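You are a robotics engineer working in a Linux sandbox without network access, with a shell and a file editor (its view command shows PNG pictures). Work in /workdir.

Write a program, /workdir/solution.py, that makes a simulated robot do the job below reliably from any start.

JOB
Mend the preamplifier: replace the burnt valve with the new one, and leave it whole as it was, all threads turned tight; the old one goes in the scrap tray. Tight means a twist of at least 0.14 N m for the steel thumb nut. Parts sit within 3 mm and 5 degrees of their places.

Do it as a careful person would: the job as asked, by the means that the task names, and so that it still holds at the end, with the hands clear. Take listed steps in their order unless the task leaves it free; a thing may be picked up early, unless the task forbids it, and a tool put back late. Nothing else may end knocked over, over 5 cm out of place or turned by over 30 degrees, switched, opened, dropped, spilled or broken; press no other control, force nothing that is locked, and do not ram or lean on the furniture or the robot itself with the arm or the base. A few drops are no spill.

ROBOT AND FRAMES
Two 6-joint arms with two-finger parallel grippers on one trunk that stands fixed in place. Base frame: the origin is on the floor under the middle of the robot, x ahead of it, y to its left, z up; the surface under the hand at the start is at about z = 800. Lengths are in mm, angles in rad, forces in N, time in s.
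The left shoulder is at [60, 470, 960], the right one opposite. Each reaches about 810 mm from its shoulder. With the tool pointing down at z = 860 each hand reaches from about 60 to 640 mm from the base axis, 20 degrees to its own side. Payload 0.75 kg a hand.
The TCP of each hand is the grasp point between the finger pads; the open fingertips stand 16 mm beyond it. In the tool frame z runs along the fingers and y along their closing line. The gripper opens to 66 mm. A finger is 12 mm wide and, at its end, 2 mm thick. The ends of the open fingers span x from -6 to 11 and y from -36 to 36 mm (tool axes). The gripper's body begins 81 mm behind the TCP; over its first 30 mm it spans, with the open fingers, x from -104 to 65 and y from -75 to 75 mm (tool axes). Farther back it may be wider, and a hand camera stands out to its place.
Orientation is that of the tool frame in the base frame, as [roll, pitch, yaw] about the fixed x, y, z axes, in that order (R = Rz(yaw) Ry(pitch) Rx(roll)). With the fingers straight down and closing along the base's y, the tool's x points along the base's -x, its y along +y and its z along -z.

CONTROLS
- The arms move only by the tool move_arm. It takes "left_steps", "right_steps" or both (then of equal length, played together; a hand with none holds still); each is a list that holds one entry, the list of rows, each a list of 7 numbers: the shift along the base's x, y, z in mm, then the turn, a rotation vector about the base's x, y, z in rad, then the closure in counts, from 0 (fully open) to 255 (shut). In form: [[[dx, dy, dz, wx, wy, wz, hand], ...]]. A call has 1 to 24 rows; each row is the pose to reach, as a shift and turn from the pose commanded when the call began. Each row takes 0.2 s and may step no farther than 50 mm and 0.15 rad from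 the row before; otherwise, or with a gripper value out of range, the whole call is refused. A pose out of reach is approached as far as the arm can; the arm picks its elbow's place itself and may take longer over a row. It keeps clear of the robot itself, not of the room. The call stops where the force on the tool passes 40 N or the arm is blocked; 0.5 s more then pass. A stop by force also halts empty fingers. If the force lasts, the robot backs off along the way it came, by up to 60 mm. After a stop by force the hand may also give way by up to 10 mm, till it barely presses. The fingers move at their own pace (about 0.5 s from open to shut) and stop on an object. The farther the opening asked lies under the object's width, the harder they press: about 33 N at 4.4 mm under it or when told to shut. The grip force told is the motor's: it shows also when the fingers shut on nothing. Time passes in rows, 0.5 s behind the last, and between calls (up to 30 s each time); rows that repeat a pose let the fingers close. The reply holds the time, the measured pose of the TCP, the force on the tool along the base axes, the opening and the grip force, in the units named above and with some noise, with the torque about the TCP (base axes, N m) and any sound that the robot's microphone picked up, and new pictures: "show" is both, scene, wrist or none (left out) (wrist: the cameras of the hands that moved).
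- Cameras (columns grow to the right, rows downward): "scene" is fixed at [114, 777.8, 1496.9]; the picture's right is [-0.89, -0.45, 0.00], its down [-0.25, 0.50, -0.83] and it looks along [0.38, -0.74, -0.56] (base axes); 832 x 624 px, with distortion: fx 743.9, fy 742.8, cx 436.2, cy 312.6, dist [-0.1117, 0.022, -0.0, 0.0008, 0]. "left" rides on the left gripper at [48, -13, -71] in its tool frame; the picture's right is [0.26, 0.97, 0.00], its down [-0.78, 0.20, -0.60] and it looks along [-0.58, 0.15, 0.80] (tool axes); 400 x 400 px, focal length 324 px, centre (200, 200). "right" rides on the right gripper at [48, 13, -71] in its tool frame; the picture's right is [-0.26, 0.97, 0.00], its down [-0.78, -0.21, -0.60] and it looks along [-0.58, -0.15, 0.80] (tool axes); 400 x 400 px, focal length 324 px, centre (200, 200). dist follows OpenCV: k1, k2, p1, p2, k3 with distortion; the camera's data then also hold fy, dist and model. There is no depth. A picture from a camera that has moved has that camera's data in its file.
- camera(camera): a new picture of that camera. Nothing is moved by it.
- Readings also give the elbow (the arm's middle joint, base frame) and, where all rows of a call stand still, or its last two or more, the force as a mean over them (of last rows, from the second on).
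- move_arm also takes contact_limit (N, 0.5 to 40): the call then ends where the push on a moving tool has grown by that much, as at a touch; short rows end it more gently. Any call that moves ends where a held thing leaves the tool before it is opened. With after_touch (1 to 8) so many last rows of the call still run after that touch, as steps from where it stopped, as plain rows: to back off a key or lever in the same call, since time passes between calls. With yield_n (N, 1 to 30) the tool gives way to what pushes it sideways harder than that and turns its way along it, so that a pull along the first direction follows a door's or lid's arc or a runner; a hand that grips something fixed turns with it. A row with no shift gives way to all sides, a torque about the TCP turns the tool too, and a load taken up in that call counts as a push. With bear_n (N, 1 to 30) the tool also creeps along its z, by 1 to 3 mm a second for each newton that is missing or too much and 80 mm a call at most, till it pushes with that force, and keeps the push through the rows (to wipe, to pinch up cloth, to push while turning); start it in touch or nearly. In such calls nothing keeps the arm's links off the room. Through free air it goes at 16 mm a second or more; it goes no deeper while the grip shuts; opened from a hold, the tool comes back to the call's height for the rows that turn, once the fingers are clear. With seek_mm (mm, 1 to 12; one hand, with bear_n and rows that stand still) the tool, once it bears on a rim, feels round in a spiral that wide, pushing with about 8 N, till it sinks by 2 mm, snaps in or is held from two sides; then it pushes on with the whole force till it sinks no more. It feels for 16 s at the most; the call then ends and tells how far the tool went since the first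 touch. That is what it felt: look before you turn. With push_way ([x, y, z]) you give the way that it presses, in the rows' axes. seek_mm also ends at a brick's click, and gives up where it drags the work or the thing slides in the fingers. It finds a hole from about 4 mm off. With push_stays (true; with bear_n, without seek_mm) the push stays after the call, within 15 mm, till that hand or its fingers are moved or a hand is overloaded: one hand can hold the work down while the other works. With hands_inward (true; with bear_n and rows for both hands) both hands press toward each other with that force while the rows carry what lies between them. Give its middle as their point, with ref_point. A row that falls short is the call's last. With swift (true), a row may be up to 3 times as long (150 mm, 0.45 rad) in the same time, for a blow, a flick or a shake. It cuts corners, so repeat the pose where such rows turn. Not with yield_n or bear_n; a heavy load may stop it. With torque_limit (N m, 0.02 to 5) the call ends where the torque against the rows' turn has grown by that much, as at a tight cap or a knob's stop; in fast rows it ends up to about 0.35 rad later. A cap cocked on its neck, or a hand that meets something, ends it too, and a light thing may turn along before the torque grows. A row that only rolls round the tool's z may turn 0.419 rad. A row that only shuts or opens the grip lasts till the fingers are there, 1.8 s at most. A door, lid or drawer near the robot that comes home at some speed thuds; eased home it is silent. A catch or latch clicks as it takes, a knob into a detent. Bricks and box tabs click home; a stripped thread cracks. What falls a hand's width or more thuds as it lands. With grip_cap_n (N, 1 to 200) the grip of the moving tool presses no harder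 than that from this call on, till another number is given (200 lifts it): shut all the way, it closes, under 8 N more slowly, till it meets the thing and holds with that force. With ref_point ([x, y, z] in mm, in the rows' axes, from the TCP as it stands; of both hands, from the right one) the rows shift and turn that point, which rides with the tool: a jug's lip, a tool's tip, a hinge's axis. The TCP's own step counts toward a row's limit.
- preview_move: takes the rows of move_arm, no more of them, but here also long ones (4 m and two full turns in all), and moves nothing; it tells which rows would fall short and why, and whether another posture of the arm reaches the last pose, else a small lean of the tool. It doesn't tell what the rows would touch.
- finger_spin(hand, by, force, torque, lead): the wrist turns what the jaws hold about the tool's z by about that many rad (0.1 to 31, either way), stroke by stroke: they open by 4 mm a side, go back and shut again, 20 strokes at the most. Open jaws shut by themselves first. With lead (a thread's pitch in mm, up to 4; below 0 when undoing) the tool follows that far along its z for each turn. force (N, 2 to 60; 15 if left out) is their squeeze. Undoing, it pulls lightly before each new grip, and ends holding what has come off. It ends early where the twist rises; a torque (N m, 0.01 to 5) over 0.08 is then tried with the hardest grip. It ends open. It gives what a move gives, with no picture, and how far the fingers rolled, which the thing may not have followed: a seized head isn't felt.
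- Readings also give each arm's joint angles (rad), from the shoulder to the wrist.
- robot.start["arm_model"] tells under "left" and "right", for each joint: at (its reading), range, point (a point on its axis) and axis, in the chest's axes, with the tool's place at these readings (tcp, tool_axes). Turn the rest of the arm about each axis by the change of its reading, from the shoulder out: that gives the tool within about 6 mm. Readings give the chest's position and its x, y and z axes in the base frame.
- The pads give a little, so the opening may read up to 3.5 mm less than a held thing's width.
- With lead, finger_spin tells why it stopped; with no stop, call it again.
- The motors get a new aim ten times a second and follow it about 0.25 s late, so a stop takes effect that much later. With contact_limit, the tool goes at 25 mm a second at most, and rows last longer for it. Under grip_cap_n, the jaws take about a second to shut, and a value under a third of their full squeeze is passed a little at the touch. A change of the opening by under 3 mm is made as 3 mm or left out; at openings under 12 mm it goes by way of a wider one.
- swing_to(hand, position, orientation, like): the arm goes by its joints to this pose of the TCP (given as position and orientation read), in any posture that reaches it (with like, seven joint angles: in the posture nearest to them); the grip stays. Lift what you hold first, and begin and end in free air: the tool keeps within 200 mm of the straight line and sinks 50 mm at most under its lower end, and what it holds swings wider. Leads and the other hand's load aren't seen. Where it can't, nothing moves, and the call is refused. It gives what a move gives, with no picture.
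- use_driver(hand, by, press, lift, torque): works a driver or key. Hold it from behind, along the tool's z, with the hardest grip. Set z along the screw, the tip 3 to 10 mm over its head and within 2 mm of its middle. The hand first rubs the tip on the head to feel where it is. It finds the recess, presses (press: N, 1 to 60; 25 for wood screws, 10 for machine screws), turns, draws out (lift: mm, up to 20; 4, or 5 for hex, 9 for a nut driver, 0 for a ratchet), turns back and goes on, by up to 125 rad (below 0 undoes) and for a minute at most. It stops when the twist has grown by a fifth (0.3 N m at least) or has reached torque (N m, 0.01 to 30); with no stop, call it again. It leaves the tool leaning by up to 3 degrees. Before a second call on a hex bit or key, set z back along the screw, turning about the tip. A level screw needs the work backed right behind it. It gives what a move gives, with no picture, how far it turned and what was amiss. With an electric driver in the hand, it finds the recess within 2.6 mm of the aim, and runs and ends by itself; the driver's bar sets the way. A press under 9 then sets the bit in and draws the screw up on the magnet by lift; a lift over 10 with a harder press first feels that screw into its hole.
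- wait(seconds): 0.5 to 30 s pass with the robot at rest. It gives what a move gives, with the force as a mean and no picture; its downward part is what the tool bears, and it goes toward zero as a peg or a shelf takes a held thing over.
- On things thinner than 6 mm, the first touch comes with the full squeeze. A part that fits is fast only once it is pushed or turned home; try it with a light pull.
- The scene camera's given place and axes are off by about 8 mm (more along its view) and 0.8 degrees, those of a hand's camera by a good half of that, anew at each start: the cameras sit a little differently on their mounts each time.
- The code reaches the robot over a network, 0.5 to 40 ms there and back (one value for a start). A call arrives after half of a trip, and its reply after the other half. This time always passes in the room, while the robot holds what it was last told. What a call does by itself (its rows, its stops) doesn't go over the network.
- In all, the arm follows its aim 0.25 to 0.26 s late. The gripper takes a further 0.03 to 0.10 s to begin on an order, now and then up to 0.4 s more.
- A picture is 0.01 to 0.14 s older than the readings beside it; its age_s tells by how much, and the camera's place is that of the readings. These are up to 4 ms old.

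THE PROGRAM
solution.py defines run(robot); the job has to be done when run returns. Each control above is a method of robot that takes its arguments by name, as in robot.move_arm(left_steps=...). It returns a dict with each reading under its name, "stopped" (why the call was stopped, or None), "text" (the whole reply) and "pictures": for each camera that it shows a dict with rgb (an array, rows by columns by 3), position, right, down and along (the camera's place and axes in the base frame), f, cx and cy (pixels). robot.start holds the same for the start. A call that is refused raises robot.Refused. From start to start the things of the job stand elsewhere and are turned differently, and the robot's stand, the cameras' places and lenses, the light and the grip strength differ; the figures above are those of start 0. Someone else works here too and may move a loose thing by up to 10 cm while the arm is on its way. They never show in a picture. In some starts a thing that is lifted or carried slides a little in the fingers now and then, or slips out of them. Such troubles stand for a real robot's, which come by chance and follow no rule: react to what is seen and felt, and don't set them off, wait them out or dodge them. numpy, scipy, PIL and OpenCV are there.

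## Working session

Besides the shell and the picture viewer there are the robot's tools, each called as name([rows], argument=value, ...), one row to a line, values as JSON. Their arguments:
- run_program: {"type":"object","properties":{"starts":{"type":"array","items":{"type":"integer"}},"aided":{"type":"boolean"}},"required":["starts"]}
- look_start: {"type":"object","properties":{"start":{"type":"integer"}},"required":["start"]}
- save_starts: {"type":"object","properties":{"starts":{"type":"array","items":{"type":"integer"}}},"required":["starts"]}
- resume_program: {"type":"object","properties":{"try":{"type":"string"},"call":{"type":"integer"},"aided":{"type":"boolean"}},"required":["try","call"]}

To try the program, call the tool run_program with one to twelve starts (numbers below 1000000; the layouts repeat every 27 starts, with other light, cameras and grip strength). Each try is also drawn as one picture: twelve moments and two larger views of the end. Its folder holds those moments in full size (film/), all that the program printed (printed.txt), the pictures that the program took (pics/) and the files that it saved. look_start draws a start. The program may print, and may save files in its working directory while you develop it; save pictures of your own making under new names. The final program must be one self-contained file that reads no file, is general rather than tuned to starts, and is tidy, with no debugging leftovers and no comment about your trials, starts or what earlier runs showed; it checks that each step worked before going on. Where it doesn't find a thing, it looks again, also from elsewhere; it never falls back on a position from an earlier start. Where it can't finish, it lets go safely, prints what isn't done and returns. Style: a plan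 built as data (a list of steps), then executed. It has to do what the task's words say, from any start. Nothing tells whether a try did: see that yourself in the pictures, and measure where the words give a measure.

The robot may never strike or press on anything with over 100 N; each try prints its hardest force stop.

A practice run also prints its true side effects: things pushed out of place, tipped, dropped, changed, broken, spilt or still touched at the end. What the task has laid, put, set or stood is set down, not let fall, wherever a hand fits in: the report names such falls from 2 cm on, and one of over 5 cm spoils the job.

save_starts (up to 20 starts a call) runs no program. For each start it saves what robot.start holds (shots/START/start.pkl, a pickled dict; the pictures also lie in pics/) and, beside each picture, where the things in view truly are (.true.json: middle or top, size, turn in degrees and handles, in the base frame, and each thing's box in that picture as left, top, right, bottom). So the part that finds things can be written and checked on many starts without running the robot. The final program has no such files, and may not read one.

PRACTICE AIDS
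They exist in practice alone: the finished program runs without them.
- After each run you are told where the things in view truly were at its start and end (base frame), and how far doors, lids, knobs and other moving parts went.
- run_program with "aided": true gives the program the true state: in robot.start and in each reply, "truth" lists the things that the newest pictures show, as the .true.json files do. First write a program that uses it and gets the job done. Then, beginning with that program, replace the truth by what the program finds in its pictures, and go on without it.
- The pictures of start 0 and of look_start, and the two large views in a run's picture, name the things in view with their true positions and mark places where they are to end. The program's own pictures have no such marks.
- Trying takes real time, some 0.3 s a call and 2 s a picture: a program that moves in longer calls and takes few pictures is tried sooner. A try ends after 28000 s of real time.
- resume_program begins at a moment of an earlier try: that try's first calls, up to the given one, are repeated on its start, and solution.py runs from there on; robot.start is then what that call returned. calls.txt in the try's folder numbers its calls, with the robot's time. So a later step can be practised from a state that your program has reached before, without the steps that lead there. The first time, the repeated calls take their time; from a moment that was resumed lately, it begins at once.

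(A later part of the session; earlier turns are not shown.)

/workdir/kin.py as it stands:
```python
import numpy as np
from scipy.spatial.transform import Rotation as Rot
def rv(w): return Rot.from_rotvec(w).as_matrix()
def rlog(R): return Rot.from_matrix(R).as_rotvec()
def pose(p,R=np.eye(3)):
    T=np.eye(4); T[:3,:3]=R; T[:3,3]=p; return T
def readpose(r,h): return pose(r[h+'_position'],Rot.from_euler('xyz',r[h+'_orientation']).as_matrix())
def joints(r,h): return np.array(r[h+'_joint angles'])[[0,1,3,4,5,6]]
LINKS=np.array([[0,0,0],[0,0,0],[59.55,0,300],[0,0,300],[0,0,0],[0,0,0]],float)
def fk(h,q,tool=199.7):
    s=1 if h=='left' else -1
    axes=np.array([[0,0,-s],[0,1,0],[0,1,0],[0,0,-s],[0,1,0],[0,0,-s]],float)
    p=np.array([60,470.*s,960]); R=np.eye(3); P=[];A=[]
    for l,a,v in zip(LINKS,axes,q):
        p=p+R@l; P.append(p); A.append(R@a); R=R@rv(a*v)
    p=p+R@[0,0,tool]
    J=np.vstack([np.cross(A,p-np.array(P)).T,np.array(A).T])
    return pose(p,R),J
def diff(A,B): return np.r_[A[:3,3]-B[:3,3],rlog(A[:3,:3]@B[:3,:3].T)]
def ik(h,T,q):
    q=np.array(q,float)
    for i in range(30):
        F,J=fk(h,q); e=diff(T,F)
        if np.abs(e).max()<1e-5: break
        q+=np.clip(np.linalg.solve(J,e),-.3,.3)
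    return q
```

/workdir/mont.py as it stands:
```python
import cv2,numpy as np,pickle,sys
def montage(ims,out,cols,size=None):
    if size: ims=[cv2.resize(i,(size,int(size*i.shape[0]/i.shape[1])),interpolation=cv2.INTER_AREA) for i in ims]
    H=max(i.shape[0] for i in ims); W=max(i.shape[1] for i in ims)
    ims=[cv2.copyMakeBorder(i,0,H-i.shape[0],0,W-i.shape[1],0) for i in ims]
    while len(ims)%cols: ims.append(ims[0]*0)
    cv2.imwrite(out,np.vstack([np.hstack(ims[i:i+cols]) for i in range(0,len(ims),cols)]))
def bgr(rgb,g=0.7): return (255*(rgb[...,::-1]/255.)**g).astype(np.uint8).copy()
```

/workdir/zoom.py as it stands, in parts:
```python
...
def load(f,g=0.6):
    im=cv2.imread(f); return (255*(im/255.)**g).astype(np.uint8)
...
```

View /workdir/v/a.png

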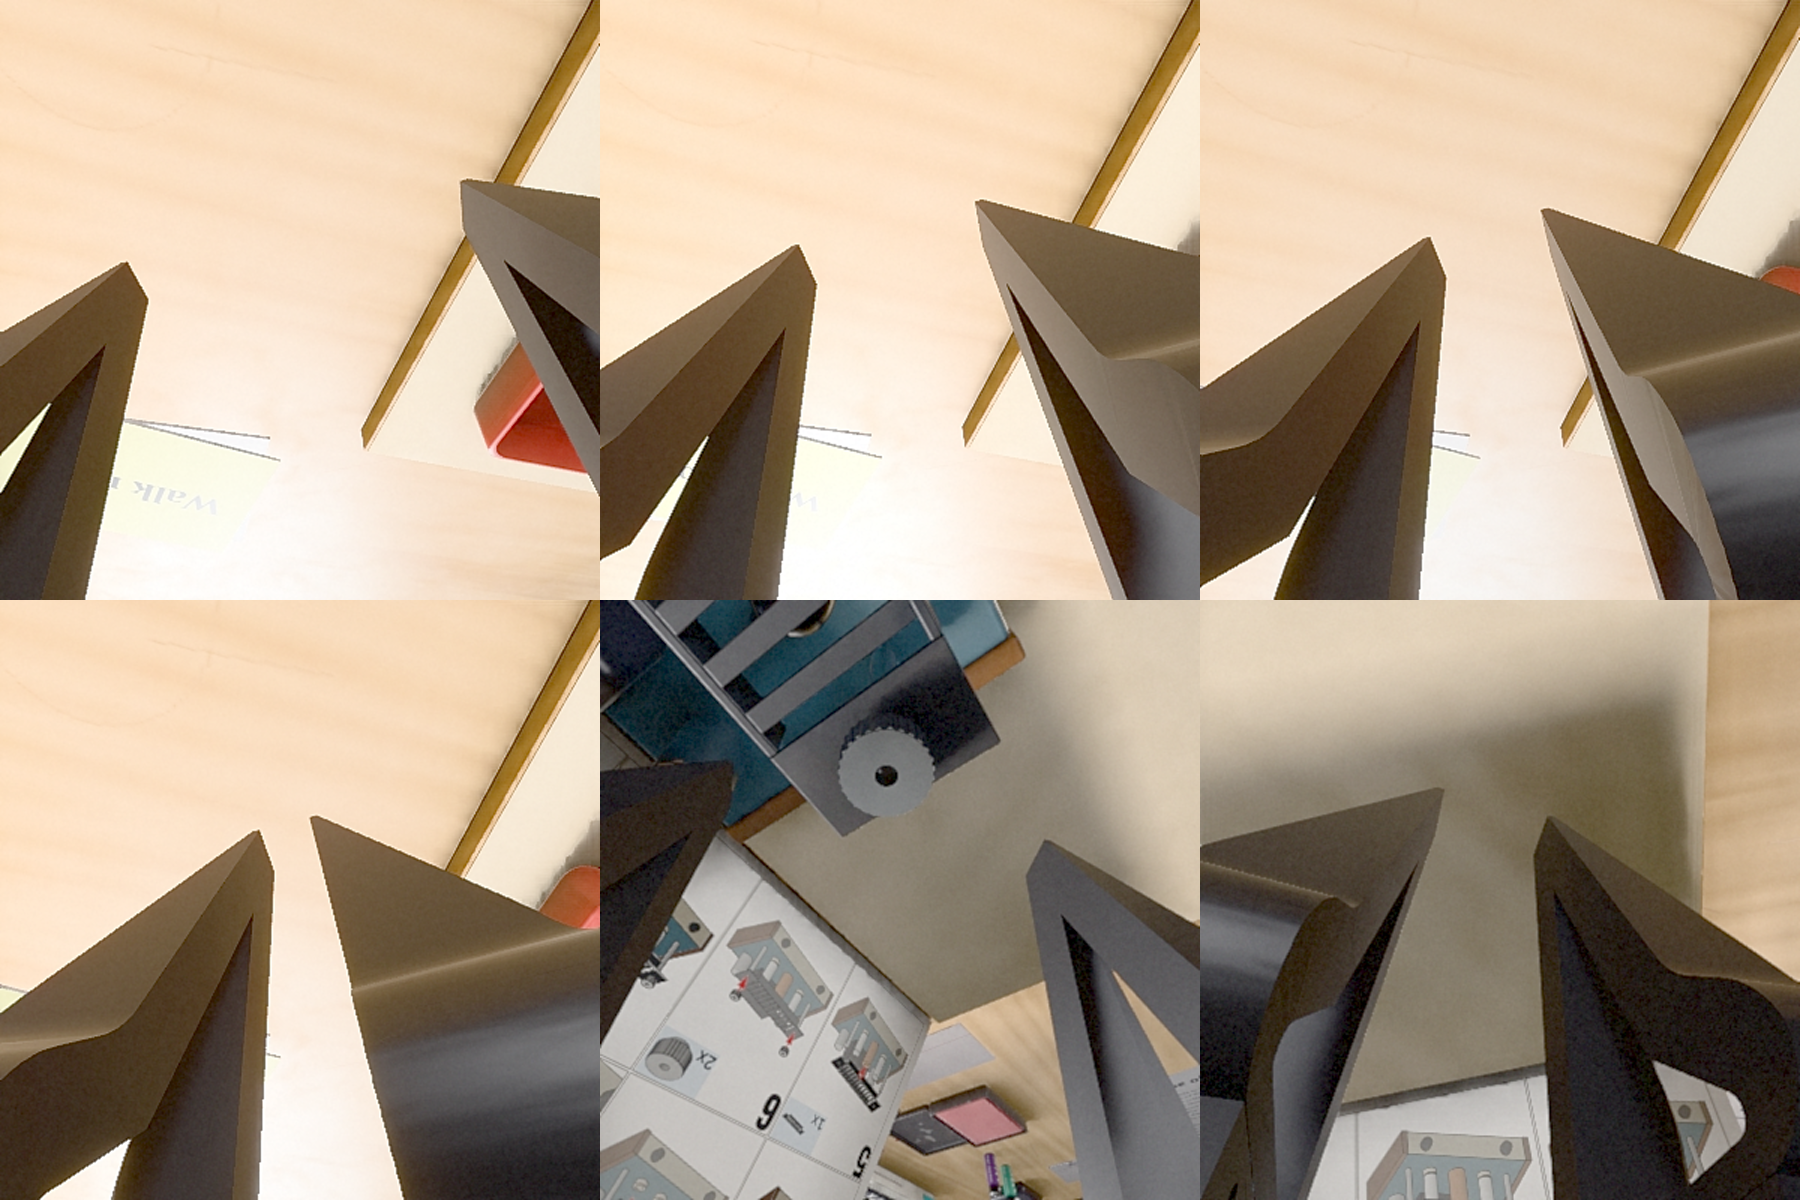

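```bash
cd /workdir; cat > vis.py <<'E'
import numpy as np, cv2
from kin import *
inv=np.linalg.inv
def apply(T,X): return X@T[:3,:3].T+T[:3,3]
def unit(v): return v/np.maximum(np.linalg.norm(v,axis=-1,keepdims=True),1e-9)
def nudge(T,d): return pose(T[:3,3]+d[:3],rv(d[3:])@T[:3,:3])
def sample(img,uv):
    shp=uv.shape[:-1]; m=(uv.reshape(-1,shp[-1] if len(shp)>1 else 1,2)-0.5).astype(np.float32)
    return cv2.remap(img,m,None,cv2.INTER_LINEAR,borderMode=cv2.BORDER_CONSTANT).reshape(*shp,-1)
class View:
    def __init__(s,pic):
        s.rgb=np.ascontiguousarray(pic['rgb']); s.h,s.w=s.rgb.shape[:2]
        s.f=np.array([pic['f'],pic.get('fy',pic['f'])]); s.c=np.array([pic['cx'],pic['cy']]); s.k=pic.get('dist',[0,0])
        u,_,vt=np.linalg.svd(np.array([pic['right'],pic['down'],pic['along']]).T); s.given=pose(pic['position'],u@vt)
        s.tone=np.log(cv2.GaussianBlur(s.rgb.astype(np.float32),(0,0),0.9)+25)
        s.gx=cv2.Sobel(s.tone,cv2.CV_32F,1,0,scale=1/8); s.gy=cv2.Sobel(s.tone,cv2.CV_32F,0,1,scale=1/8)
        s.hidden=np.zeros((s.h,s.w),np.uint8)
    def project(s,X):
        n=X[...,:2]/np.maximum(X[...,2:],1); r2=np.minimum((n**2).sum(-1,keepdims=True),2)
        return n*(1+s.k[0]*r2+s.k[1]*r2**2)*s.f+s.c
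    def shows(s,uv,m=3):
        ok=(uv>m).all(-1)&(uv<[s.w-m,s.h-m]).all(-1)
        i=np.clip(uv,0,[s.w-1,s.h-1]).astype(int)
        return ok&(s.hidden[i[...,1],i[...,0]]==0)
    def across(s,uv,n,pol):
        gx,gy=sample(s.gx,uv),sample(s.gy,uv); n=n[:,None,:,None]
        gn=gx*n[:,:,0]+gy*n[:,:,1]; gt=gy*n[:,:,0]-gx*n[:,:,1]
        a=np.linalg.norm(gn,axis=-1)
        signed=(gn*pol[:,None]).sum(-1)
        a=np.where(pol.any(1)[:,None],signed,a)
        return np.maximum(a-0.7*np.linalg.norm(gt,axis=-1),0)
class Shape:
    def __init__(s): s.X=[];s.T=[];s.P=[];s.tag=[];s.cyls=[];s.boxes=[];s.sides=[];s.name=''
    def add(s,X,T,pol):
        s.X.append(X); s.T.append(np.broadcast_to(T,X.shape)); s.P.append(np.broadcast_to(np.array(pol,float),X.shape)); s.tag+=[s.name]*len(X)
    def line(s,a,b,pol=(0,0,0),step=2.5,n=None):
        a,b=np.array(a,float),np.array(b,float); n=n or max(1,int(round(np.linalg.norm(b-a)/step)))
        s.add(a+(np.arange(n)[:,None]+.5)/n*(b-a),unit(b-a),pol)
    def ring(s,x,y,z,r,pol=(0,0,0),n=32):
        a=np.arange(n)*2*np.pi/n; c,si=np.cos(a),np.sin(a)
        s.add(np.c_[x+r*c,y+r*si,0*a+z],np.c_[-si,c,0*a],pol)
    def cyl(s,x,y,r,z0,z1,sides=0):
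        s.cyls.append((x,y,r,z0,z1))
        if sides: s.sides.append((x,y,r,z0,z1,sides,s.name))
    def box(s,x0,x1,y0,y1,z0,z1): s.boxes.append((min(x0,x1),min(y0,y1),z0,max(x0,x1),max(y0,y1),z1))
    def edges(s,eye):
        t=Shape()
        for x,y,r,z0,z1,n,t.name in s.sides:
            d=eye[:2]-(x,y); a=np.arctan2(d[1],d[0]); b=np.arccos(min(1,r/np.linalg.norm(d)))
            for c in (a-b,a+b):
                p=(x+r*np.cos(c),y+r*np.sin(c)); t.line((*p,z0),(*p,z1),n=n)
        return np.vstack(s.X+t.X),np.vstack(s.T+t.T),np.vstack(s.P+t.P),np.array(s.tag+t.tag)
    def covers(s,X,eye,slack=0.25):
        D=(eye-X)[:,None]+1e-9; P=X[:,None]; hit=np.zeros(len(X),bool)
        if s.boxes:
            B=np.array(s.boxes,float); a=(B[:,:3]+slack-P)/D; b=(B[:,3:]-slack-P)/D
            lo=np.maximum(np.minimum(a,b).max(-1),0); hi=np.minimum(np.maximum(a,b).min(-1),1); hit|=(lo<hi).any(1)
        if s.cyls:
            C=np.array(s.cyls,float); o=P[...,:2]-C[:,:2]; A=(D[...,:2]**2).sum(-1); b=(o*D[...,:2]).sum(-1)
            q=np.sqrt(np.maximum(b*b-A*((o*o).sum(-1)-(C[:,2]-slack)**2),0))
            z0=(C[:,3]+slack-P[...,2])/D[...,2]; z1=(C[:,4]-slack-P[...,2])/D[...,2]
            lo=np.maximum(np.maximum((-b-q)/A,np.minimum(z0,z1)),0); hi=np.minimum(np.minimum((-b+q)/A,np.maximum(z0,z1)),1); hit|=(lo<hi).any(1)
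        return hit
def visible(view,shape,cam,gap=3.0):
    X,T,P,tag=shape.edges(cam[:3,3]); C=inv(cam); Xc=apply(C,X); uv=view.project(Xc)
    t=view.project(apply(C,X+T))-uv
    ok=(Xc[:,2]>10)&view.shows(uv)&(np.linalg.norm(t,axis=1)*Xc[:,2]/view.f[0]>0.15)
    i=np.flatnonzero(ok); i=i[~shape.covers(X[i],cam[:3,3])]
    t=unit(t[i]); return i,X[i],uv[i],np.c_[t[:,1],-t[:,0]],P[i],tag[i]
def match(view,uv,n,pol,reach,floor=0.025):
    s=np.arange(-reach-1,reach+1.01,0.5); pts=uv[:,None]+s[None,:,None]*n[:,None]; t=np.c_[-n[:,1],n[:,0]][:,None]
    a=sum(view.across(pts+k*t,n,pol) for k in (-1.2,0,1.2))/3*view.shows(pts,1)
    m=a[:,1:-1]; peak=(m>=a[:,:-2])&(m>a[:,2:])&(m>floor)
    sc=peak*np.sqrt(np.minimum(m,0.3))*np.exp(-0.5*(s[1:-1]/(0.6*reach))**2); j=sc.argmax(1); r=np.arange(len(uv))
    l,c,h=a[r,j],a[r,j+1],a[r,j+2]
    off=s[j+1]+0.25*(l-h)/np.minimum(l-2*c+h,-1e-9)
    w=np.where(sc[r,j]>0,np.minimum(c/0.08,1),0)
    return np.where(w>0,off,0),w
def slide(view,uv,n,pol,span,step=2):
    g=np.arange(-span,span+1,step,dtype=float); S=np.stack(np.meshgrid(g,g),-1).reshape(-1,2)
    k=slice(None,None,max(1,len(uv)//400))
    a=np.minimum(view.across(uv[k,None]+S,n[k],pol[k]),0.1).mean(0).reshape(len(g),len(g))
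    a=cv2.GaussianBlur(a.astype(np.float32),(0,0),0.7); pk=np.flatnonzero((a==cv2.dilate(a,np.ones((3,3)))).ravel())
    return S[pk[np.argsort(-a.ravel()[pk])]]
def jac(view,cam,X,n):
    f=lambda d:(view.project(apply(inv(nudge(cam,d)),X))*n).sum(1); z=f(np.zeros(6)); h=np.r_[[1e-2]*3,[1e-4]*3]
    return np.stack([(f(np.eye(6)[k]*h[k])-z)/h[k] for k in range(6)],1)
def align(view,shape,cam0,prior,reaches=(6,4,3,2,2),start=None):
    cam=cam0 if start is None else start; H=np.zeros((6,6)); sup=0; N=0
    for reach in reaches:
        _,X,uv,n,pol,_=visible(view,shape,cam); N=len(X)
        if N<8: return cam0,np.zeros((6,6)),0,N
        off,w=match(view,uv,n,pol,reach); J=jac(view,cam,X,n); d=np.zeros(6); e=diff(cam,cam0)
        for _ in range(5):
            r=off-J@d; W=w/(1+(r/(0.25*reach))**2)**2*0.25
            H=J.T@(W[:,None]*J); d=np.linalg.solve(H+prior,J.T@(W*off)-prior@e)
        cam=nudge(cam,d); sup=float(((np.abs(off-J@d)<1)*w).mean())
    return cam,H,sup,N
def draw(view,shape,cam,k=2,im=None,col=(0,255,0)):
    if im is None: im=cv2.resize((255*(view.rgb[...,::-1]/255.)**.65).astype(np.uint8),None,fx=k,fy=k,interpolation=cv2.INTER_CUBIC)
    _,X,uv,n,pol,_=visible(view,shape,cam)
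    if len(uv):
        off,w=match(view,uv,n,pol,2)
        for p,o,ww in zip(uv,off,w): cv2.circle(im,tuple(np.round(p*k*16-8).astype(int)),16,col if ww>0 and abs(o)<1 else (0,0,255),-1,cv2.LINE_AA,4)
    return im
E
cat > fing.py <<'E'
from vis import *
from mont import *
from scipy.optimize import least_squares
np.set_printoptions(precision=2,suppress=True,linewidth=200)
def nominal(h):
    s=1 if h=='left' else -1
    R=np.array([[.256*s,.967,0],[-.776,.205*s,-.597],[-.577,.153*s,.802]]).T; u,_,vt=np.linalg.svd(R); return pose([48,-12.7*s,-71.3],u@vt)
def corners(P,w,s,z):
    d=16-z; x1,x0,a,b,c,t,g=P
    return np.array([[x1+a*d,s*(w/2+g),z],[x1+a*d,s*(w/2+t+c*d),z],[x0-b*d,s*(w/2+t+c*d),z],[x0-b*d,s*(w/2+g),z]])
def outline(P,w,cam,view,L=45):
    out=[]
    for s in(-1,1):
        V=np.vstack([corners(P,w,s,16),corners(P,w,s,16-L)]); uv=view.project(apply(inv(cam),V))
        hull=cv2.convexHull(uv.astype(np.float32),returnPoints=False).ravel()
        for a,b in zip(hull,np.roll(hull,-1)):
            if a>3 and b>3: continue
            n=int(np.linalg.norm(uv[a]-uv[b])/4)
            if n>1: out+=[(s,a,b,t) for t in (np.arange(n)+.5)/n]
    return np.array(out)
def points(P,w,cam,view,O,L=45):
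    V={s:np.vstack([corners(P,w,s,16),corners(P,w,s,16-L)]) for s in(-1,1)}
    U=np.stack([view.project(apply(inv(cam),V[s])) for s in(-1,1)]); k=(O[:,0]>0).astype(int)
    A=U[k,O[:,1].astype(int)];B=U[k,O[:,2].astype(int)]; t=unit(B-A)
    return A+(B-A)*O[:,3:],np.c_[t[:,1],-t[:,0]]
if __name__=='__main__':
    data=[];cams=[];giv=[]
    for s in (19,8,5):
        G,log=pickle.load(open(f'runs/005_start{s}/log.pkl','rb'))
        for h,idx in(('left',range(23,28)),('right',range(38,43))):
            for i in idx:
                r=log[i][1]; v=View(r['pictures'][h]); data.append((len(cams),v,r[h+'_grip_width']))
            g=inv(readpose(r,h))@v.given; cams.append(g); print(diff(g,nominal(h))*[1,1,1,57,57,57])
    x=np.r_[6,-6,.27,.27,.3,2,0,np.zeros(6*len(cams))]
    pol=np.ones(3)/3**.5
    for reach in (30,20,15,10,6,4,3,2,2):
        M=[]
        for c,v,w in data:
            cam=nudge(cams[c],x[7+6*c:13+6*c]); O=outline(x[:7],w,cam,v); uv,n=points(x[:7],w,cam,v,O); ok=v.shows(uv); O=O[ok];uv=uv[ok];n=n[ok]
            off,wt=match(v,uv,n,np.tile(pol,(len(uv),1)),reach,0.06); ok=wt>0; M.append((O[ok],(uv+off[:,None]*n)[ok]))
        def res(x):
            r=[]
            for (c,v,w),(O,m) in zip(data,M):
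                uv,n=points(x[:7],w,nudge(cams[c],x[7+6*c:13+6*c]),v,O); r.append(((uv-m)*n).sum(1))
            return np.r_[np.concatenate(r),(x[7:].reshape(-1,6)/[3,3,3,.005,.005,.005]).ravel(),(x[0]+x[1])*10]
        x=least_squares(res,x,loss='cauchy',f_scale=reach/4,x_scale='jac',max_nfev=15).x; r=res(x); print(reach,x[:7],np.median(np.abs(r)),len(r))
    print(x[7:].reshape(-1,6)*[1,1,1,57,57,57])
    ims=[]
    for c,v,w in data[::4][:6]:
        cam=nudge(cams[c],x[7+6*c:13+6*c]); uv,n=points(x[:7],w,cam,v,outline(x[:7],w,cam,v)); im=bgr(v.rgb)
        for p in uv: cv2.circle(im,tuple(p.astype(int)),1,(0,255,0),-1)
        ims.append(im)
    montage(ims,'v/a.png',3)
E
python3 fing.py
```

```text
[-0.56  0.83  0.01 -0.04  0.04 -0.03]
[-1.13  0.2   0.11 -0.07  0.04  0.02]
[-0.14 -1.35 -0.25  0.06  0.06  0.06]
[ 1.14 -1.25  0.3   0.03  0.    0.1 ]
[ 0.97  0.98  0.04  0.14 -0.08  0.01]
[ 0.25  1.24  0.24  0.1  -0.02  0.08]
30 [ 5.8  -5.81  0.22  0.14  0.38  0.88  2.21] 0.798560078651299 3971
20 [ 4.4  -4.4   0.24  0.33  0.45  0.1   4.21] 0.24340269402219583 3919
15 [ 4.5  -4.49  0.23  0.33  0.45  0.29  4.34] 0.2662629990326468 4699
10 [ 4.48 -4.48  0.23  0.33  0.45  0.25  4.37] 0.25321468436387307 4628
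6 [ 4.45 -4.44  0.23  0.34  0.46  0.18  4.44] 0.2291594771256768 4629
4 [ 4.43 -4.43  0.23  0.35  0.47  0.14  4.49] 0.21730429017651673 4674
3 [ 4.41 -4.41  0.23  0.35  0.47  0.11  4.52] 0.20722472995644495 4665
2 [ 4.4  -4.4   0.23  0.35  0.48  0.08  4.56] 0.19673519050849397 4626
2 [ 4.4  -4.4   0.23  0.35  0.48  0.08  4.56] 0.1927837827483675 4634
[[ 0.83  0.65 -4.61 -0.18 -0.34 -0.28]
 [ 0.31  1.44  3.87  0.19  0.02 -0.05]
 [ 1.41 -0.51 -3.86  0.08 -0.55  0.14]
 [-5.87 -0.21  1.35 -0.43 -0.07  0.54]
 [-4.48  0.22  5.81 -0.27 -0.37  0.29]
 [-5.24 -4.32  0.13  0.24  0.06  0.21]]
```

View /workdir/v/a.png

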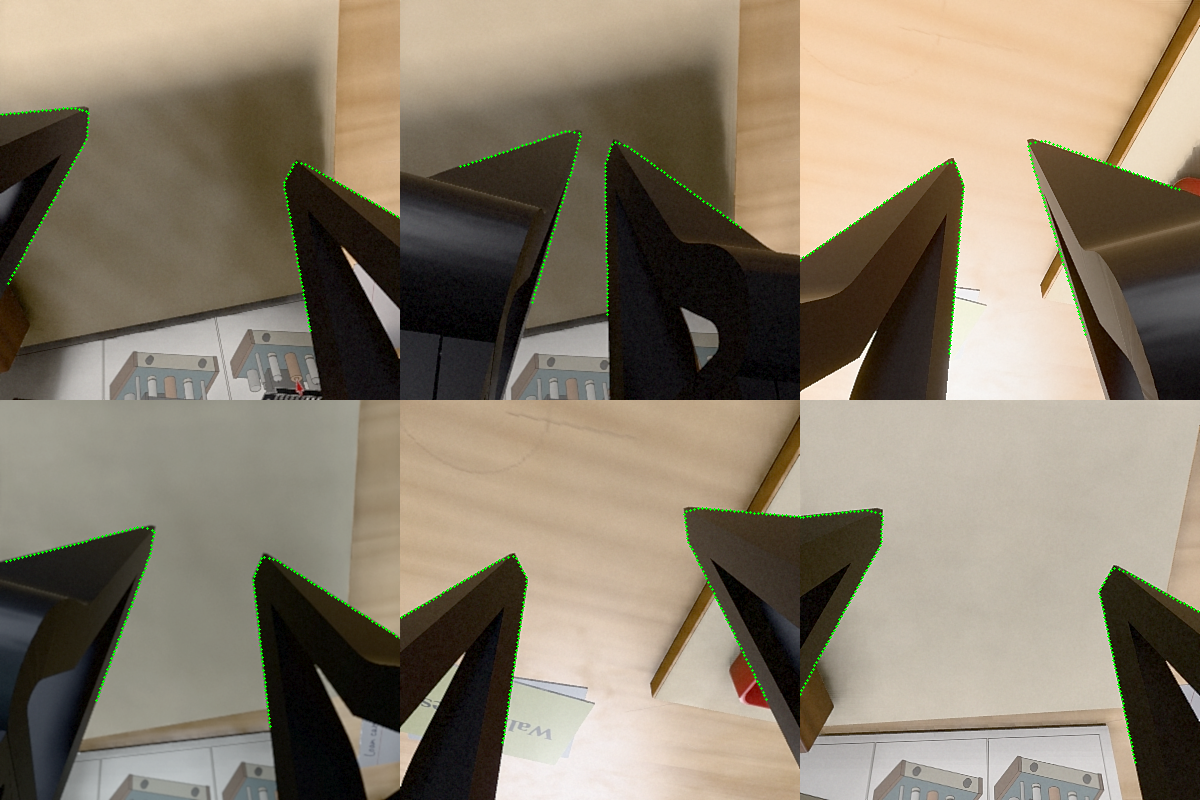

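```bash
cd /workdir; sed -i 's/x=np.r_\[6,-6,.27,.27,.3,2,0,/x=np.r_[7,-2,.23,.35,.42,2,0,/; s/(x\[0\]+x\[1\])\*10\]/(x[0]+x[1]-5)*10,x[6]*3*reach**2,(x[5]-2)*reach**2]/; s/for reach in (30,20,15,10,6,4,3,2,2)/for reach in (30,20,15,10,6,4,3,2,2,1.5)/' fing.py; sed -i "s/x=least_squares(res,x,loss='cauchy',f_scale=reach\/4,/x=least_squares(lambda x:(lambda r:np.r_[np.sign(r[:-39])*reach\/4*np.sqrt(np.log1p((r[:-39]*4\/reach)**2)),r[-39:]])(res(x)),x,/" fing.py; sed -i "s/im=bgr(v.rgb)$/im=cv2.resize(bgr(v.rgb),None,fx=3,fy=3,interpolation=cv2.INTER_CUBIC)/; s/tuple(p.astype(int)),1/tuple((p*3).astype(int)),1/; s/ims.append(im)/ims.append(im[270:690,150:1020])/; s/montage(ims,'v\/a.png',3)/montage(ims[:4],'v\/a.png',2)/" fing.py; python3 fing.py | tail -9
```

```text
2 [ 7.47 -2.47  0.21  0.12  0.43  1.74  0.28] 0.16240513465469497 3385
2 [ 7.48 -2.48  0.21  0.12  0.43  1.73  0.28] 0.15568574483758535 3386
1.5 [ 7.48 -2.48  0.21  0.11  0.43  1.72  0.26] 0.1430743433842421 3275
[[ 2.86  1.17 -5.23  0.03 -0.23 -0.2 ]
 [ 2.18  1.43  3.29  0.13  0.17  0.13]
 [ 3.42 -0.59 -4.94  0.12 -0.33 -0.02]
 [-3.9  -0.35  0.58 -0.53  0.17  0.61]
 [-2.71  0.19  5.24 -0.22 -0.1   0.11]
 [-3.22 -4.41 -0.78  0.16  0.3   0.28]]
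```

View /workdir/v/a.png

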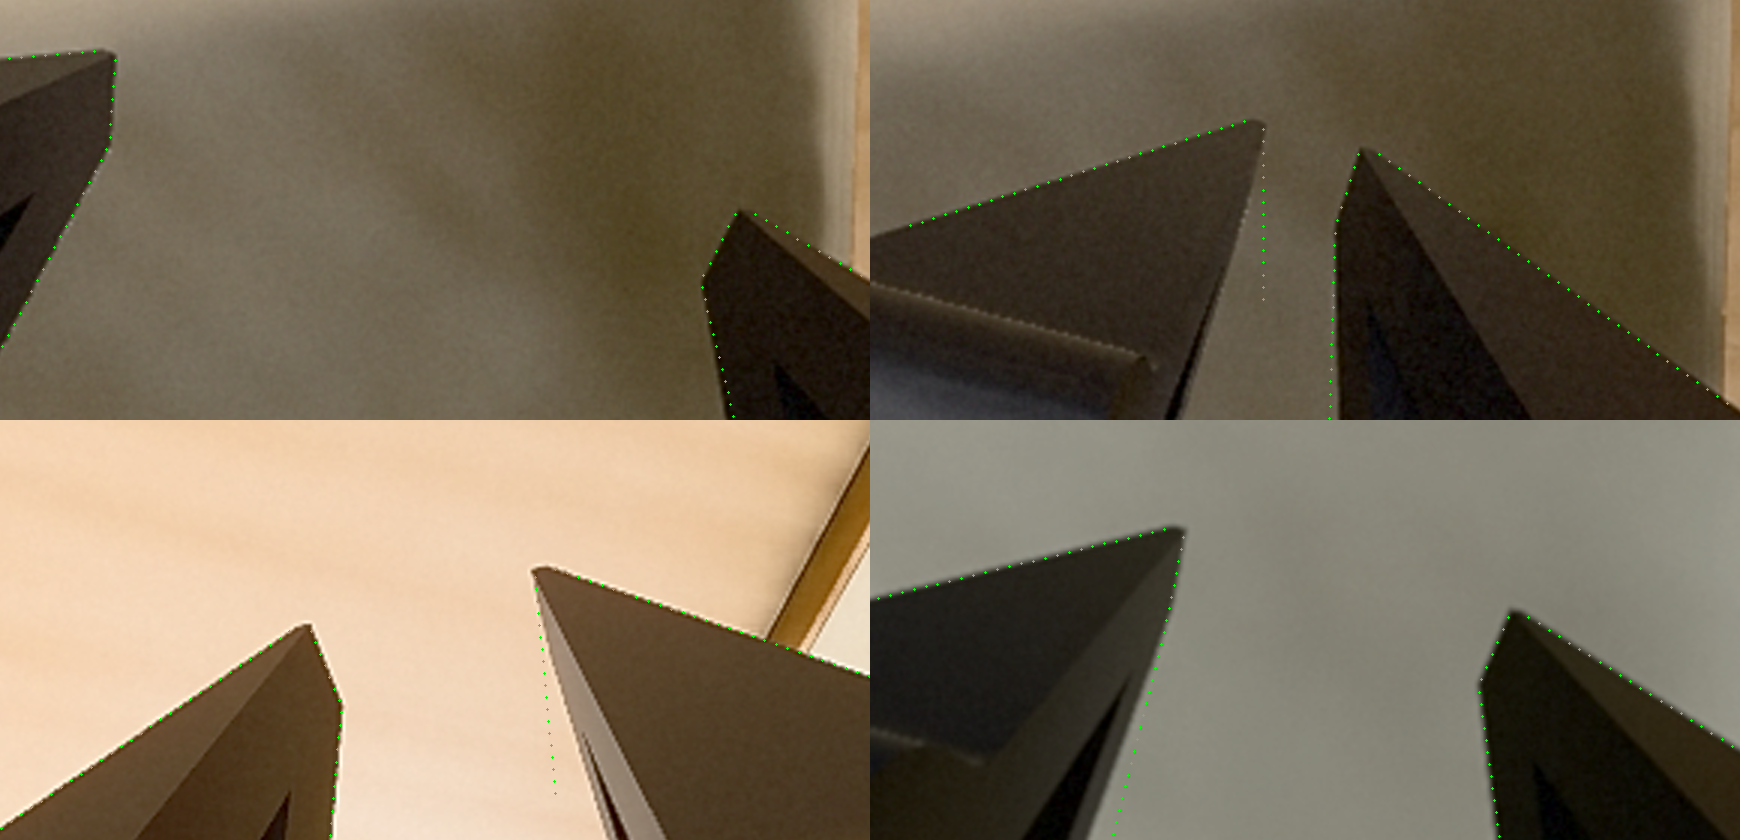

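```bash
cd /workdir; python3 - <<'E'
s=open('fing.py').read()
s=s.replace("x1,x0,a,b,c,t,g=P","x1,x0,a,b,c,t,g,e=P").replace("s*(w/2+g)","s*(w/2+g+e*d)").replace("x[:7]","x[:8]").replace("7+6*c","8+6*c").replace("13+6*c","14+6*c").replace("x[7:]","x[8:]").replace("[7,-2,.23,.35,.42,2,0,","[7.5,-2.5,.22,.25,.43,2,0,.08,")
s=s.replace("x[6]*3*reach**2,(x[5]-2)*reach**2]","x[6]*.3*reach**2,(x[5]-2)*.3*reach**2]")
open('fing.py','w').write(s)
E
python3 fing.py | tail -9
```

```text
2 [ 7.32 -2.32  0.2   0.36  0.45  2.04  0.07  0.1 ] 0.13939431878990496 4708
2 [ 7.32 -2.32  0.2   0.36  0.45  2.04  0.07  0.1 ] 0.13911811867411167 4706
1.5 [ 7.32 -2.32  0.2   0.36  0.45  2.05  0.06  0.1 ] 0.1355402147821539 4673
[[ 2.52  0.49 -4.79 -0.22 -0.17 -0.38]
 [ 1.96  1.91  3.88  0.33  0.13  0.25]
 [ 3.02 -0.89 -4.01 -0.03 -0.33 -0.07]
 [-4.26  0.01  1.22 -0.35  0.2   0.67]
 [-2.82 -0.07  5.67 -0.36 -0.16  0.1 ]
 [-3.66 -4.14 -0.04  0.29  0.36  0.33]]
```

```bash
cd /workdir; cat > model.py <<'E'
from vis import *
D=dict(xf=-44.5,xb=106,yb=110,zb=858.5,zc=859.5,xcf=-46,xcb=108,yc=120,zf=815,cx=80,cy=77.5,cz=901,cr=12.5,tx0=61,tx1=102,ty=42,tz=909,kx=-57,ky=76,kz=839,
  lip=75,lipz=925,lipb=925,rail=24,bar=2.5,pitch=12.5,barz=942,canr=14,canh=7,canz=921,nutr=10.8,nuth=2.5,postr=4,sockr=12,sockz=863,canb=861)
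BLUE=np.array([-1,0,1])/2**.5; LIGHT=np.ones(3)/3**.5
def chassis(s,d=D):
    xf,xb,yb,zb,zc,yc,xcf,xcb=[d[k] for k in 'xf xb yb zb zc yc xcf xcb'.split()]
    s.box(xf,xb,-yb,yb,815,zb); s.box(d['tx0'],d['tx1'],-d['ty'],d['ty'],zb,d['tz'])
    s.name='front'; s.line((xf,yb,zb),(xf,-yb,zb),-BLUE,n=90)
    s.name='back'; s.line((xb,-yb,zb),(xb,yb,zb),-BLUE,n=70)
    for k in(-1,1):
        s.box(xcf,xcb,k*yb,k*yc,815,zc)
        s.name='inner'; s.line((xf,k*yb,zc),(xb,k*yb,zc),k*BLUE,n=60)
        s.name='outer'; s.line((xcf,k*yc,zc),(xcb,k*yc,zc),n=60)
        s.name='cheekend'; s.line((xcf,k*yb,818),(xcf,k*yb,zc-2),n=14); s.line((xcf,k*yc,818),(xcf,k*yc,zc-2),n=14); s.line((xcb,k*yc,818),(xcb,k*yc,zc-2),n=14)
        s.name='foot'; s.line((xcf,k*yc,d['zf']),(xcb,k*yc,d['zf']),n=30)
        s.name='cap'; s.cyl(d['cx'],k*d['cy'],d['cr'],zb,d['cz']); s.ring(d['cx'],k*d['cy'],d['cz'],d['cr'])
        s.name='post'; s.cyl(0,k*90,d['postr'],zb,940,sides=20)
        s.cyl(0,k*50,11,zb,928); s.box(d['kx'],xf,k*d['ky']-10,k*d['ky']+10,d['kz']-10,d['kz']+10)
    return s
def guard(s,d=D):
    z=942; lip=d['lip']; r=d['rail']
    for k in(-1,1):
        s.box(-26,26,k*lip,k*105,940,z); s.box(k*r,k*26,-lip,lip,d['lipz'] if k<0 else d['lipb'],z)
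        s.name='gend'; s.line((-26,k*105,z),(26,k*105,z),n=20); s.line((-r,k*lip,z),(r,k*lip,z),n=16)
        s.name='gside'; s.line((k*26,-105,z),(k*26,105,z),n=70)
        s.name='glip'; h=d['lipz'] if k<0 else d['lipb']; s.line((k*26,-lip,h),(k*26,lip,h),n=50)
    s.name='bars'
    for i in range(-5,6):
        y=i*d['pitch']; s.box(-r,r,y-d['bar'],y+d['bar'],d['barz']-2,d['barz'])
        for k in(-1,1): s.line((-r,y+k*d['bar'],d['barz']),(r,y+k*d['bar'],d['barz']),n=8)
    return s
def nut(s,y,d=D,z=956):
    s.name='nut'; s.cyl(0,y,d['nutr'],z-14,z); s.ring(0,y,z,d['nutr'],n=40); s.name='nuth'; s.ring(0,y,z,d['nuth'],n=12); return s
def can(s,d=D):
    s.name='can'; s.cyl(0,0,d['canr'],d['canb'],d['canz'],sides=16); s.ring(0,0,d['canz'],d['canr'],n=40); s.ring(0,0,d['canz'],d['canh'],n=20); s.name='canb'; s.ring(0,0,d['canb'],d['canr'],n=40); return s
def whole(d=D):
    s=chassis(Shape(),d); guard(s,d); nut(s,90,d); nut(s,-90,d); can(s,d); return s
def finger(w,k,back):
    return np.array([[x,k*(w/2+y),16-t] for t in (0,back) for x in (7.3+.2*t,-2.3-.36*t) for y in (.05+.1*t,2.05+.45*t)])
def finger_hull(view,mount,w,k,back):
    return cv2.convexHull(view.project(apply(inv(mount),finger(w,k,back))).astype(np.float32),returnPoints=False).ravel()
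def hide_fingers(view,mount,w,pad=5):
    for k in(-1,1):
        V=np.vstack([finger(w,k,52),[[34,k*(w/2+y),-34] for y in(5,32)],[[-24,k*(w/2+y),-50] for y in(6,32)]])
        uv=view.project(apply(inv(mount),V))
        cv2.fillConvexPoly(view.hidden,cv2.convexHull(np.round(uv).astype(np.int32)),1)
    view.hidden=cv2.dilate(view.hidden,cv2.getStructuringElement(cv2.MORPH_ELLIPSE,(2*pad+1,)*2))
def finger_shape(view,mount,w):
    s=Shape()
    for k in(-1,1):
        V=finger(w,k,42); h=finger_hull(view,mount,w,k,42)
        for a,b in zip(h,np.roll(h,-1)):
            if min(a,b)<4: s.line(V[a],V[b],LIGHT,step=.5 if max(a,b)<4 else 1)
    return s
def fit_mount(shots,given):
    prior=np.diag(1/np.array([4,4,4,.006,.006,.006])**2); mount=given
    for reach in (30,20,12,8,5,3,2,2):
        Js=[];os=[];ws=[]
        for v,w in shots:
            _,X,uv,n,pol,_=visible(v,finger_shape(v,mount,w),mount); off,wt=match(v,uv,n,pol,reach,0.05)
            Js.append(jac(v,mount,X,n)); os.append(off); ws.append(wt)
        J,off,wt=np.vstack(Js),np.concatenate(os),np.concatenate(ws); d=np.zeros(6)
        for _ in range(6):
            W=.25*wt/(1+((off-J@d)/(.3*reach))**2)**2; d=np.linalg.solve(J.T@(W[:,None]*J)+prior,J.T@(W*off)-prior@diff(mount,given))
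        mount=nudge(mount,d)
    return mount,float(((np.abs(off-J@d)<1)*wt).mean())
def search(view,shape,cam0,prior,span=40,tries=3):
    _,X,uv,n,pol,_=visible(view,shape,cam0); best=None
    if len(X)<20: return cam0,np.zeros((6,6)),0,len(X)
    for s in slide(view,uv,n,pol,span)[:tries]:
        w=cam0[:3,:3]@np.array([s[1],-s[0],0])/view.f[0]*0.85
        r=align(view,shape,cam0,prior,(8,6,5,4,3,2,2),nudge(cam0,np.r_[0,0,0,w]))
        if best is None or r[2]>best[2]: best=r
    return best
E
cat > t3.py <<'E'
from model import *
from mont import *
import time
np.set_printoptions(precision=1,suppress=True,linewidth=200)
out=[]; S=whole(); prior=np.diag(1/np.array([8,8,8,.06,.06,.06])**2)
for s in (19,8,5):
    G,log=pickle.load(open(f'runs/005_start{s}/log.pkl','rb')); ims=[]
    for h,idx,views in(('left',range(23,28),range(23)),('right',range(38,43),[29,30,31,32,35,36,37])):
        shots=[(View(log[i][1]['pictures'][h]),log[i][1][h+'_grip_width']) for i in idx]
        g=inv(readpose(log[idx[0]][1],h))@shots[0][0].given; mount,q=fit_mount(shots,g); print(s,h,diff(mount,g)*[1,1,1,57,57,57],q)
        for i in views:
            r=log[i][1]; v=View(r['pictures'][h]); hide_fingers(v,mount,66); T=inv(pose(G))@readpose(r,h); t=time.time()
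            cam,H,sup,N=search(v,S,T@mount,prior)
            if s==19: print(i,diff(cam@inv(mount),T)*[1,1,1,57.3,57.3,57.3],round(sup,2),N,round(time.time()-t,1))
            out.append(dict(s=s,h=h,i=i,cam=cam,mount=mount,G=G,sup=sup,r=r)); ims.append(draw(v,S,cam,k=1.5))
    if s==19: montage([ims[i] for i in (0,3,8,9,19,24)],'v/a.png',3)
pickle.dump(out,open('fits.pkl','wb'))
E
python3 t3.py
```

```text
19 left [ 2.6  0.5 -4.3 -0.2 -0.3 -0.4] 0.9671486475765066
0 [ 4.1  0.5  0.1  3.5 -1.6 -1.6] 0.49 777 0.3
1 [ 2.5  2.5 -3.   3.4 -1.2 -2.1] 0.49 638 0.4
2 [ 5.2  2.1 -0.9  3.2 -1.7 -2.3] 0.41 636 0.3
3 [ 5.1 -6.7  3.9  1.5 -2.  -5.1] 0.36 562 0.3
4 [  3.3 -12.6   6.9   2.1  -2.6  -3.4] 0.53 412 0.2
5 [-0.5 -0.8  5.5 -0.3 -2.4 -3.7] 0.31 548 0.3
6 [ 2.4  1.   0.3  2.  -0.6  0.4] 0.24 735 0.4
7 [ 4.4  3.8  1.1  3.5  0.7 -1.6] 0.39 716 0.4
8 [ 1.5  3.8 -2.5  3.5  1.2 -2. ] 0.31 933 0.4
9 [-4.   6.5 -6.5  3.   0.6 -3.9] 0.47 846 0.3
10 [-5.5  2.2 -7.2  3.4 -0.2 -5.9] 0.41 424 0.3
11 [ 4.8  5.3 -1.3  3.2  0.1 -2. ] 0.45 942 0.4
12 [ 3.4  3.5  2.4  3.  -0.4 -0.8] 0.38 916 0.4
13 [-0.5  0.4 -1.3  0.9 -1.9 -0.7] 0.26 586 0.4
14 [ 3.2 -0.8  2.3  3.6 -0.3 -2. ] 0.41 515 0.3
15 [ 0.7  2.5 -0.   2.7 -2.1 -0.1] 0.32 534 0.3
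16 [ 1.6 -0.7  1.1 -0.1 -2.4 -2.1] 0.34 460 0.2
17 [ 3.8  1.7 -3.7 -0.1 -1.8  1.2] 0.35 245 0.1
18 [ 2.3 -6.4  0.5 -2.6 -1.4 -1.9] 0.29 418 0.2
19 [ 2.3  3.4  1.3  2.8 -0.4 -2. ] 0.38 263 0.1
20 [ 3.4  3.1 -2.8  4.5 -0.9  0.8] 0.41 202 0.1
21 [ 3.2  1.2 -0.6  3.3 -1.9 -2.4] 0.5 530 0.3
22 [ 2.4  3.5 -0.6  3.7 -1.5 -2.8] 0.56 383 0.2
19 right [1.8 1.9 4.1 0.3 0.1 0.2] 0.905525998221794
29 [-1.7 -3.3  3.4 -0.7  0.7  0.6] 0.56 770 0.4
30 [-3.6 -3.5  3.2 -0.7 -0.2  0.4] 0.54 1033 0.4
31 [-2.9 -4.5 -0.  -0.3 -0.1  0.4] 0.59 861 0.3
32 [-2.7 -4.5  2.  -0.7  0.5  0.6] 0.57 801 0.4
35 [-1.6 -1.4 -2.2 -0.1  0.1  0.6] 0.41 402 0.2
36 [-2.5 -3.2  0.9 -0.5  0.1  0.1] 0.57 327 0.2
37 [-4.5 -3.  -2.4  0.4 -0.   0. ] 0.44 301 0.2
8 left [ 2.8 -0.6 -3.8 -0.1 -0.3 -0.1] 0.9287037037037037
8 right [-4.  -0.3  1.5 -0.3  0.1  0.7] 0.9335262575399749
5 left [-2.8  0.1  5.7 -0.3 -0.2  0.1] 0.9753554502369668
5 right [-3.4 -4.   0.1  0.2  0.2  0.4] 0.9816633719990528
```

View /workdir/v/a.png

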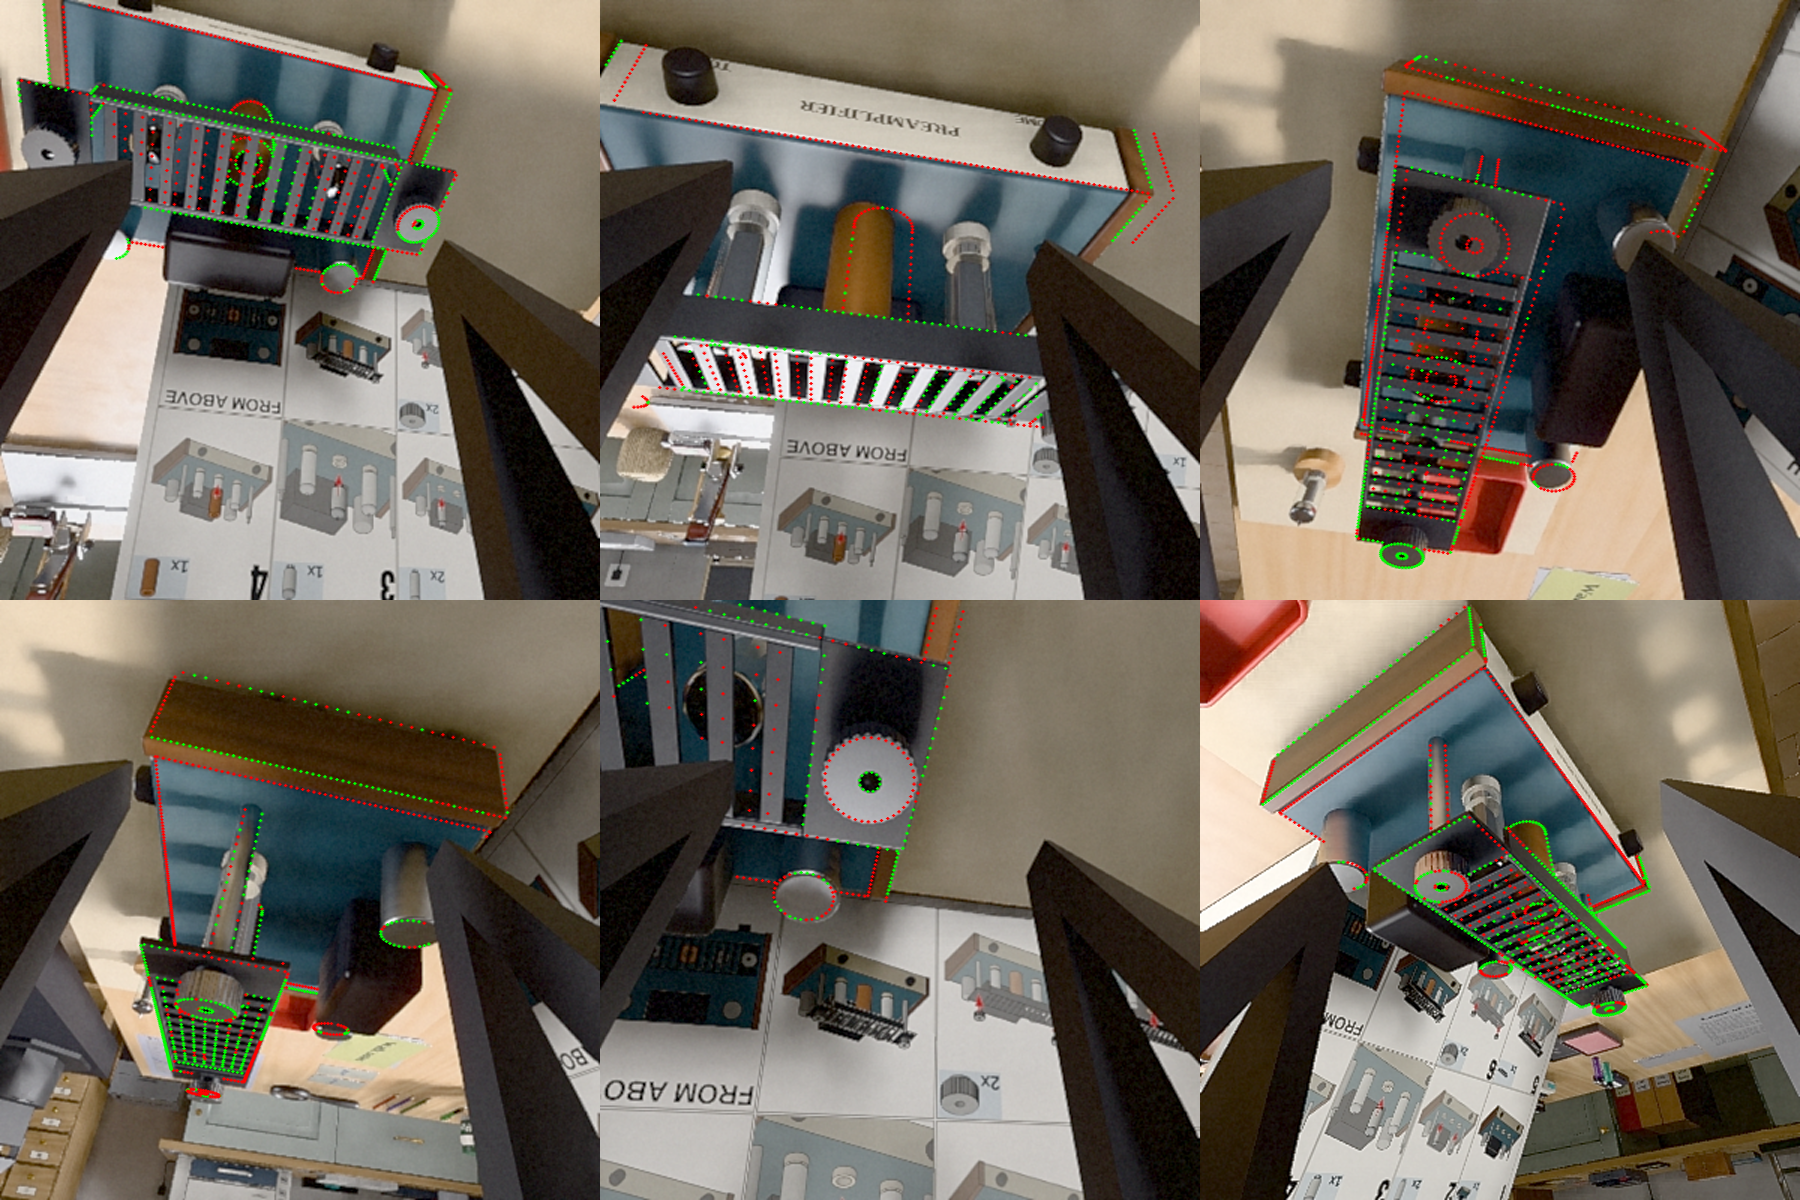

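```bash
cd /workdir; sed -i "s/(xf,-yb,zb),-BLUE/(xf,-yb,zb),BLUE/; s/(xb,yb,zb),-BLUE/(xb,yb,zb),BLUE/; s/zc),k\*BLUE/zc),-k*BLUE/; s/for k in(-1,1): s.line((-r,y+k/for k in(-1,1) if d.get('bars',1) else (): s.line((-r,y+k/" model.py
sed -i "s/out=\[\]; S=whole()/out=[]; D['bars']=0; S=whole()/; s/if s==19: print(i/if 0: print(i/" t3.py; python3 t3.py >/dev/null
cat > t4.py <<'E'
from model import *
from mont import *
F=pickle.load(open('fits.pkl','rb')); print([round(f['sup'],2) for f in F])
def rect(f,z,x0,x1,y0,y1,k):
    v=View(f['r']['pictures'][f['h']]); y,x=np.meshgrid(y1-(np.arange(int((y1-y0)*k))+.5)/k,x1-(np.arange(int((x1-x0)*k))+.5)/k)
    uv=v.project(apply(inv(f['cam']),np.stack([x,y,0*x+z],-1))); im=bgr(sample(v.rgb,uv),.6)
    for yy in range(y0,y1,10): cv2.line(im,(int((y1-yy)*k),0),(int((y1-yy)*k),12+12*(yy%50==0)),(0,255,255))
    for xx in range(x0,x1,10): cv2.line(im,(0,int((x1-xx)*k)),(12+12*(xx%50==0),int((x1-xx)*k)),(0,255,255))
    return im
montage([rect(F[i],942,-40,40,-110,110,6) for i in (30+6,30+12,60+18)],'v/a.png',1)
E
python3 t4.py
```

```text
[0.77, 0.73, 0.78, 0.75, 0.64, 0.34, 0.3, 0.7, 0.68, 0.61, 0.54, 0.71, 0.67, 0.39, 0.67, 0.38, 0.36, 0.54, 0.34, 0.68, 0.7, 0.74, 0.7, 0.76, 0.7, 0.73, 0.64, 0.77, 0.69, 0.77, 0.76, 0.64, 0.73, 0.66, 0.52, 0.64, 0.35, 0.61, 0.68, 0.59, 0.62, 0.66, 0.62, 0.48, 0.63, 0.52, 0.39, 0.64, 0.33, 0.63, 0.67, 0.66, 0.73, 0.81, 0.73, 0.69, 0.62, 0.81, 0.71, 0.88, 0.79, 0.72, 0.74, 0.74, 0.7, 0.71, 0.74, 0.7, 0.77, 0.65, 0.71, 0.75, 0.71, 0.71, 0.67, 0.71, 0.71, 0.64, 0.62, 0.64, 0.71, 0.73, 0.79, 0.76, 0.73, 0.76, 0.69, 0.76, 0.6, 0.82]
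```

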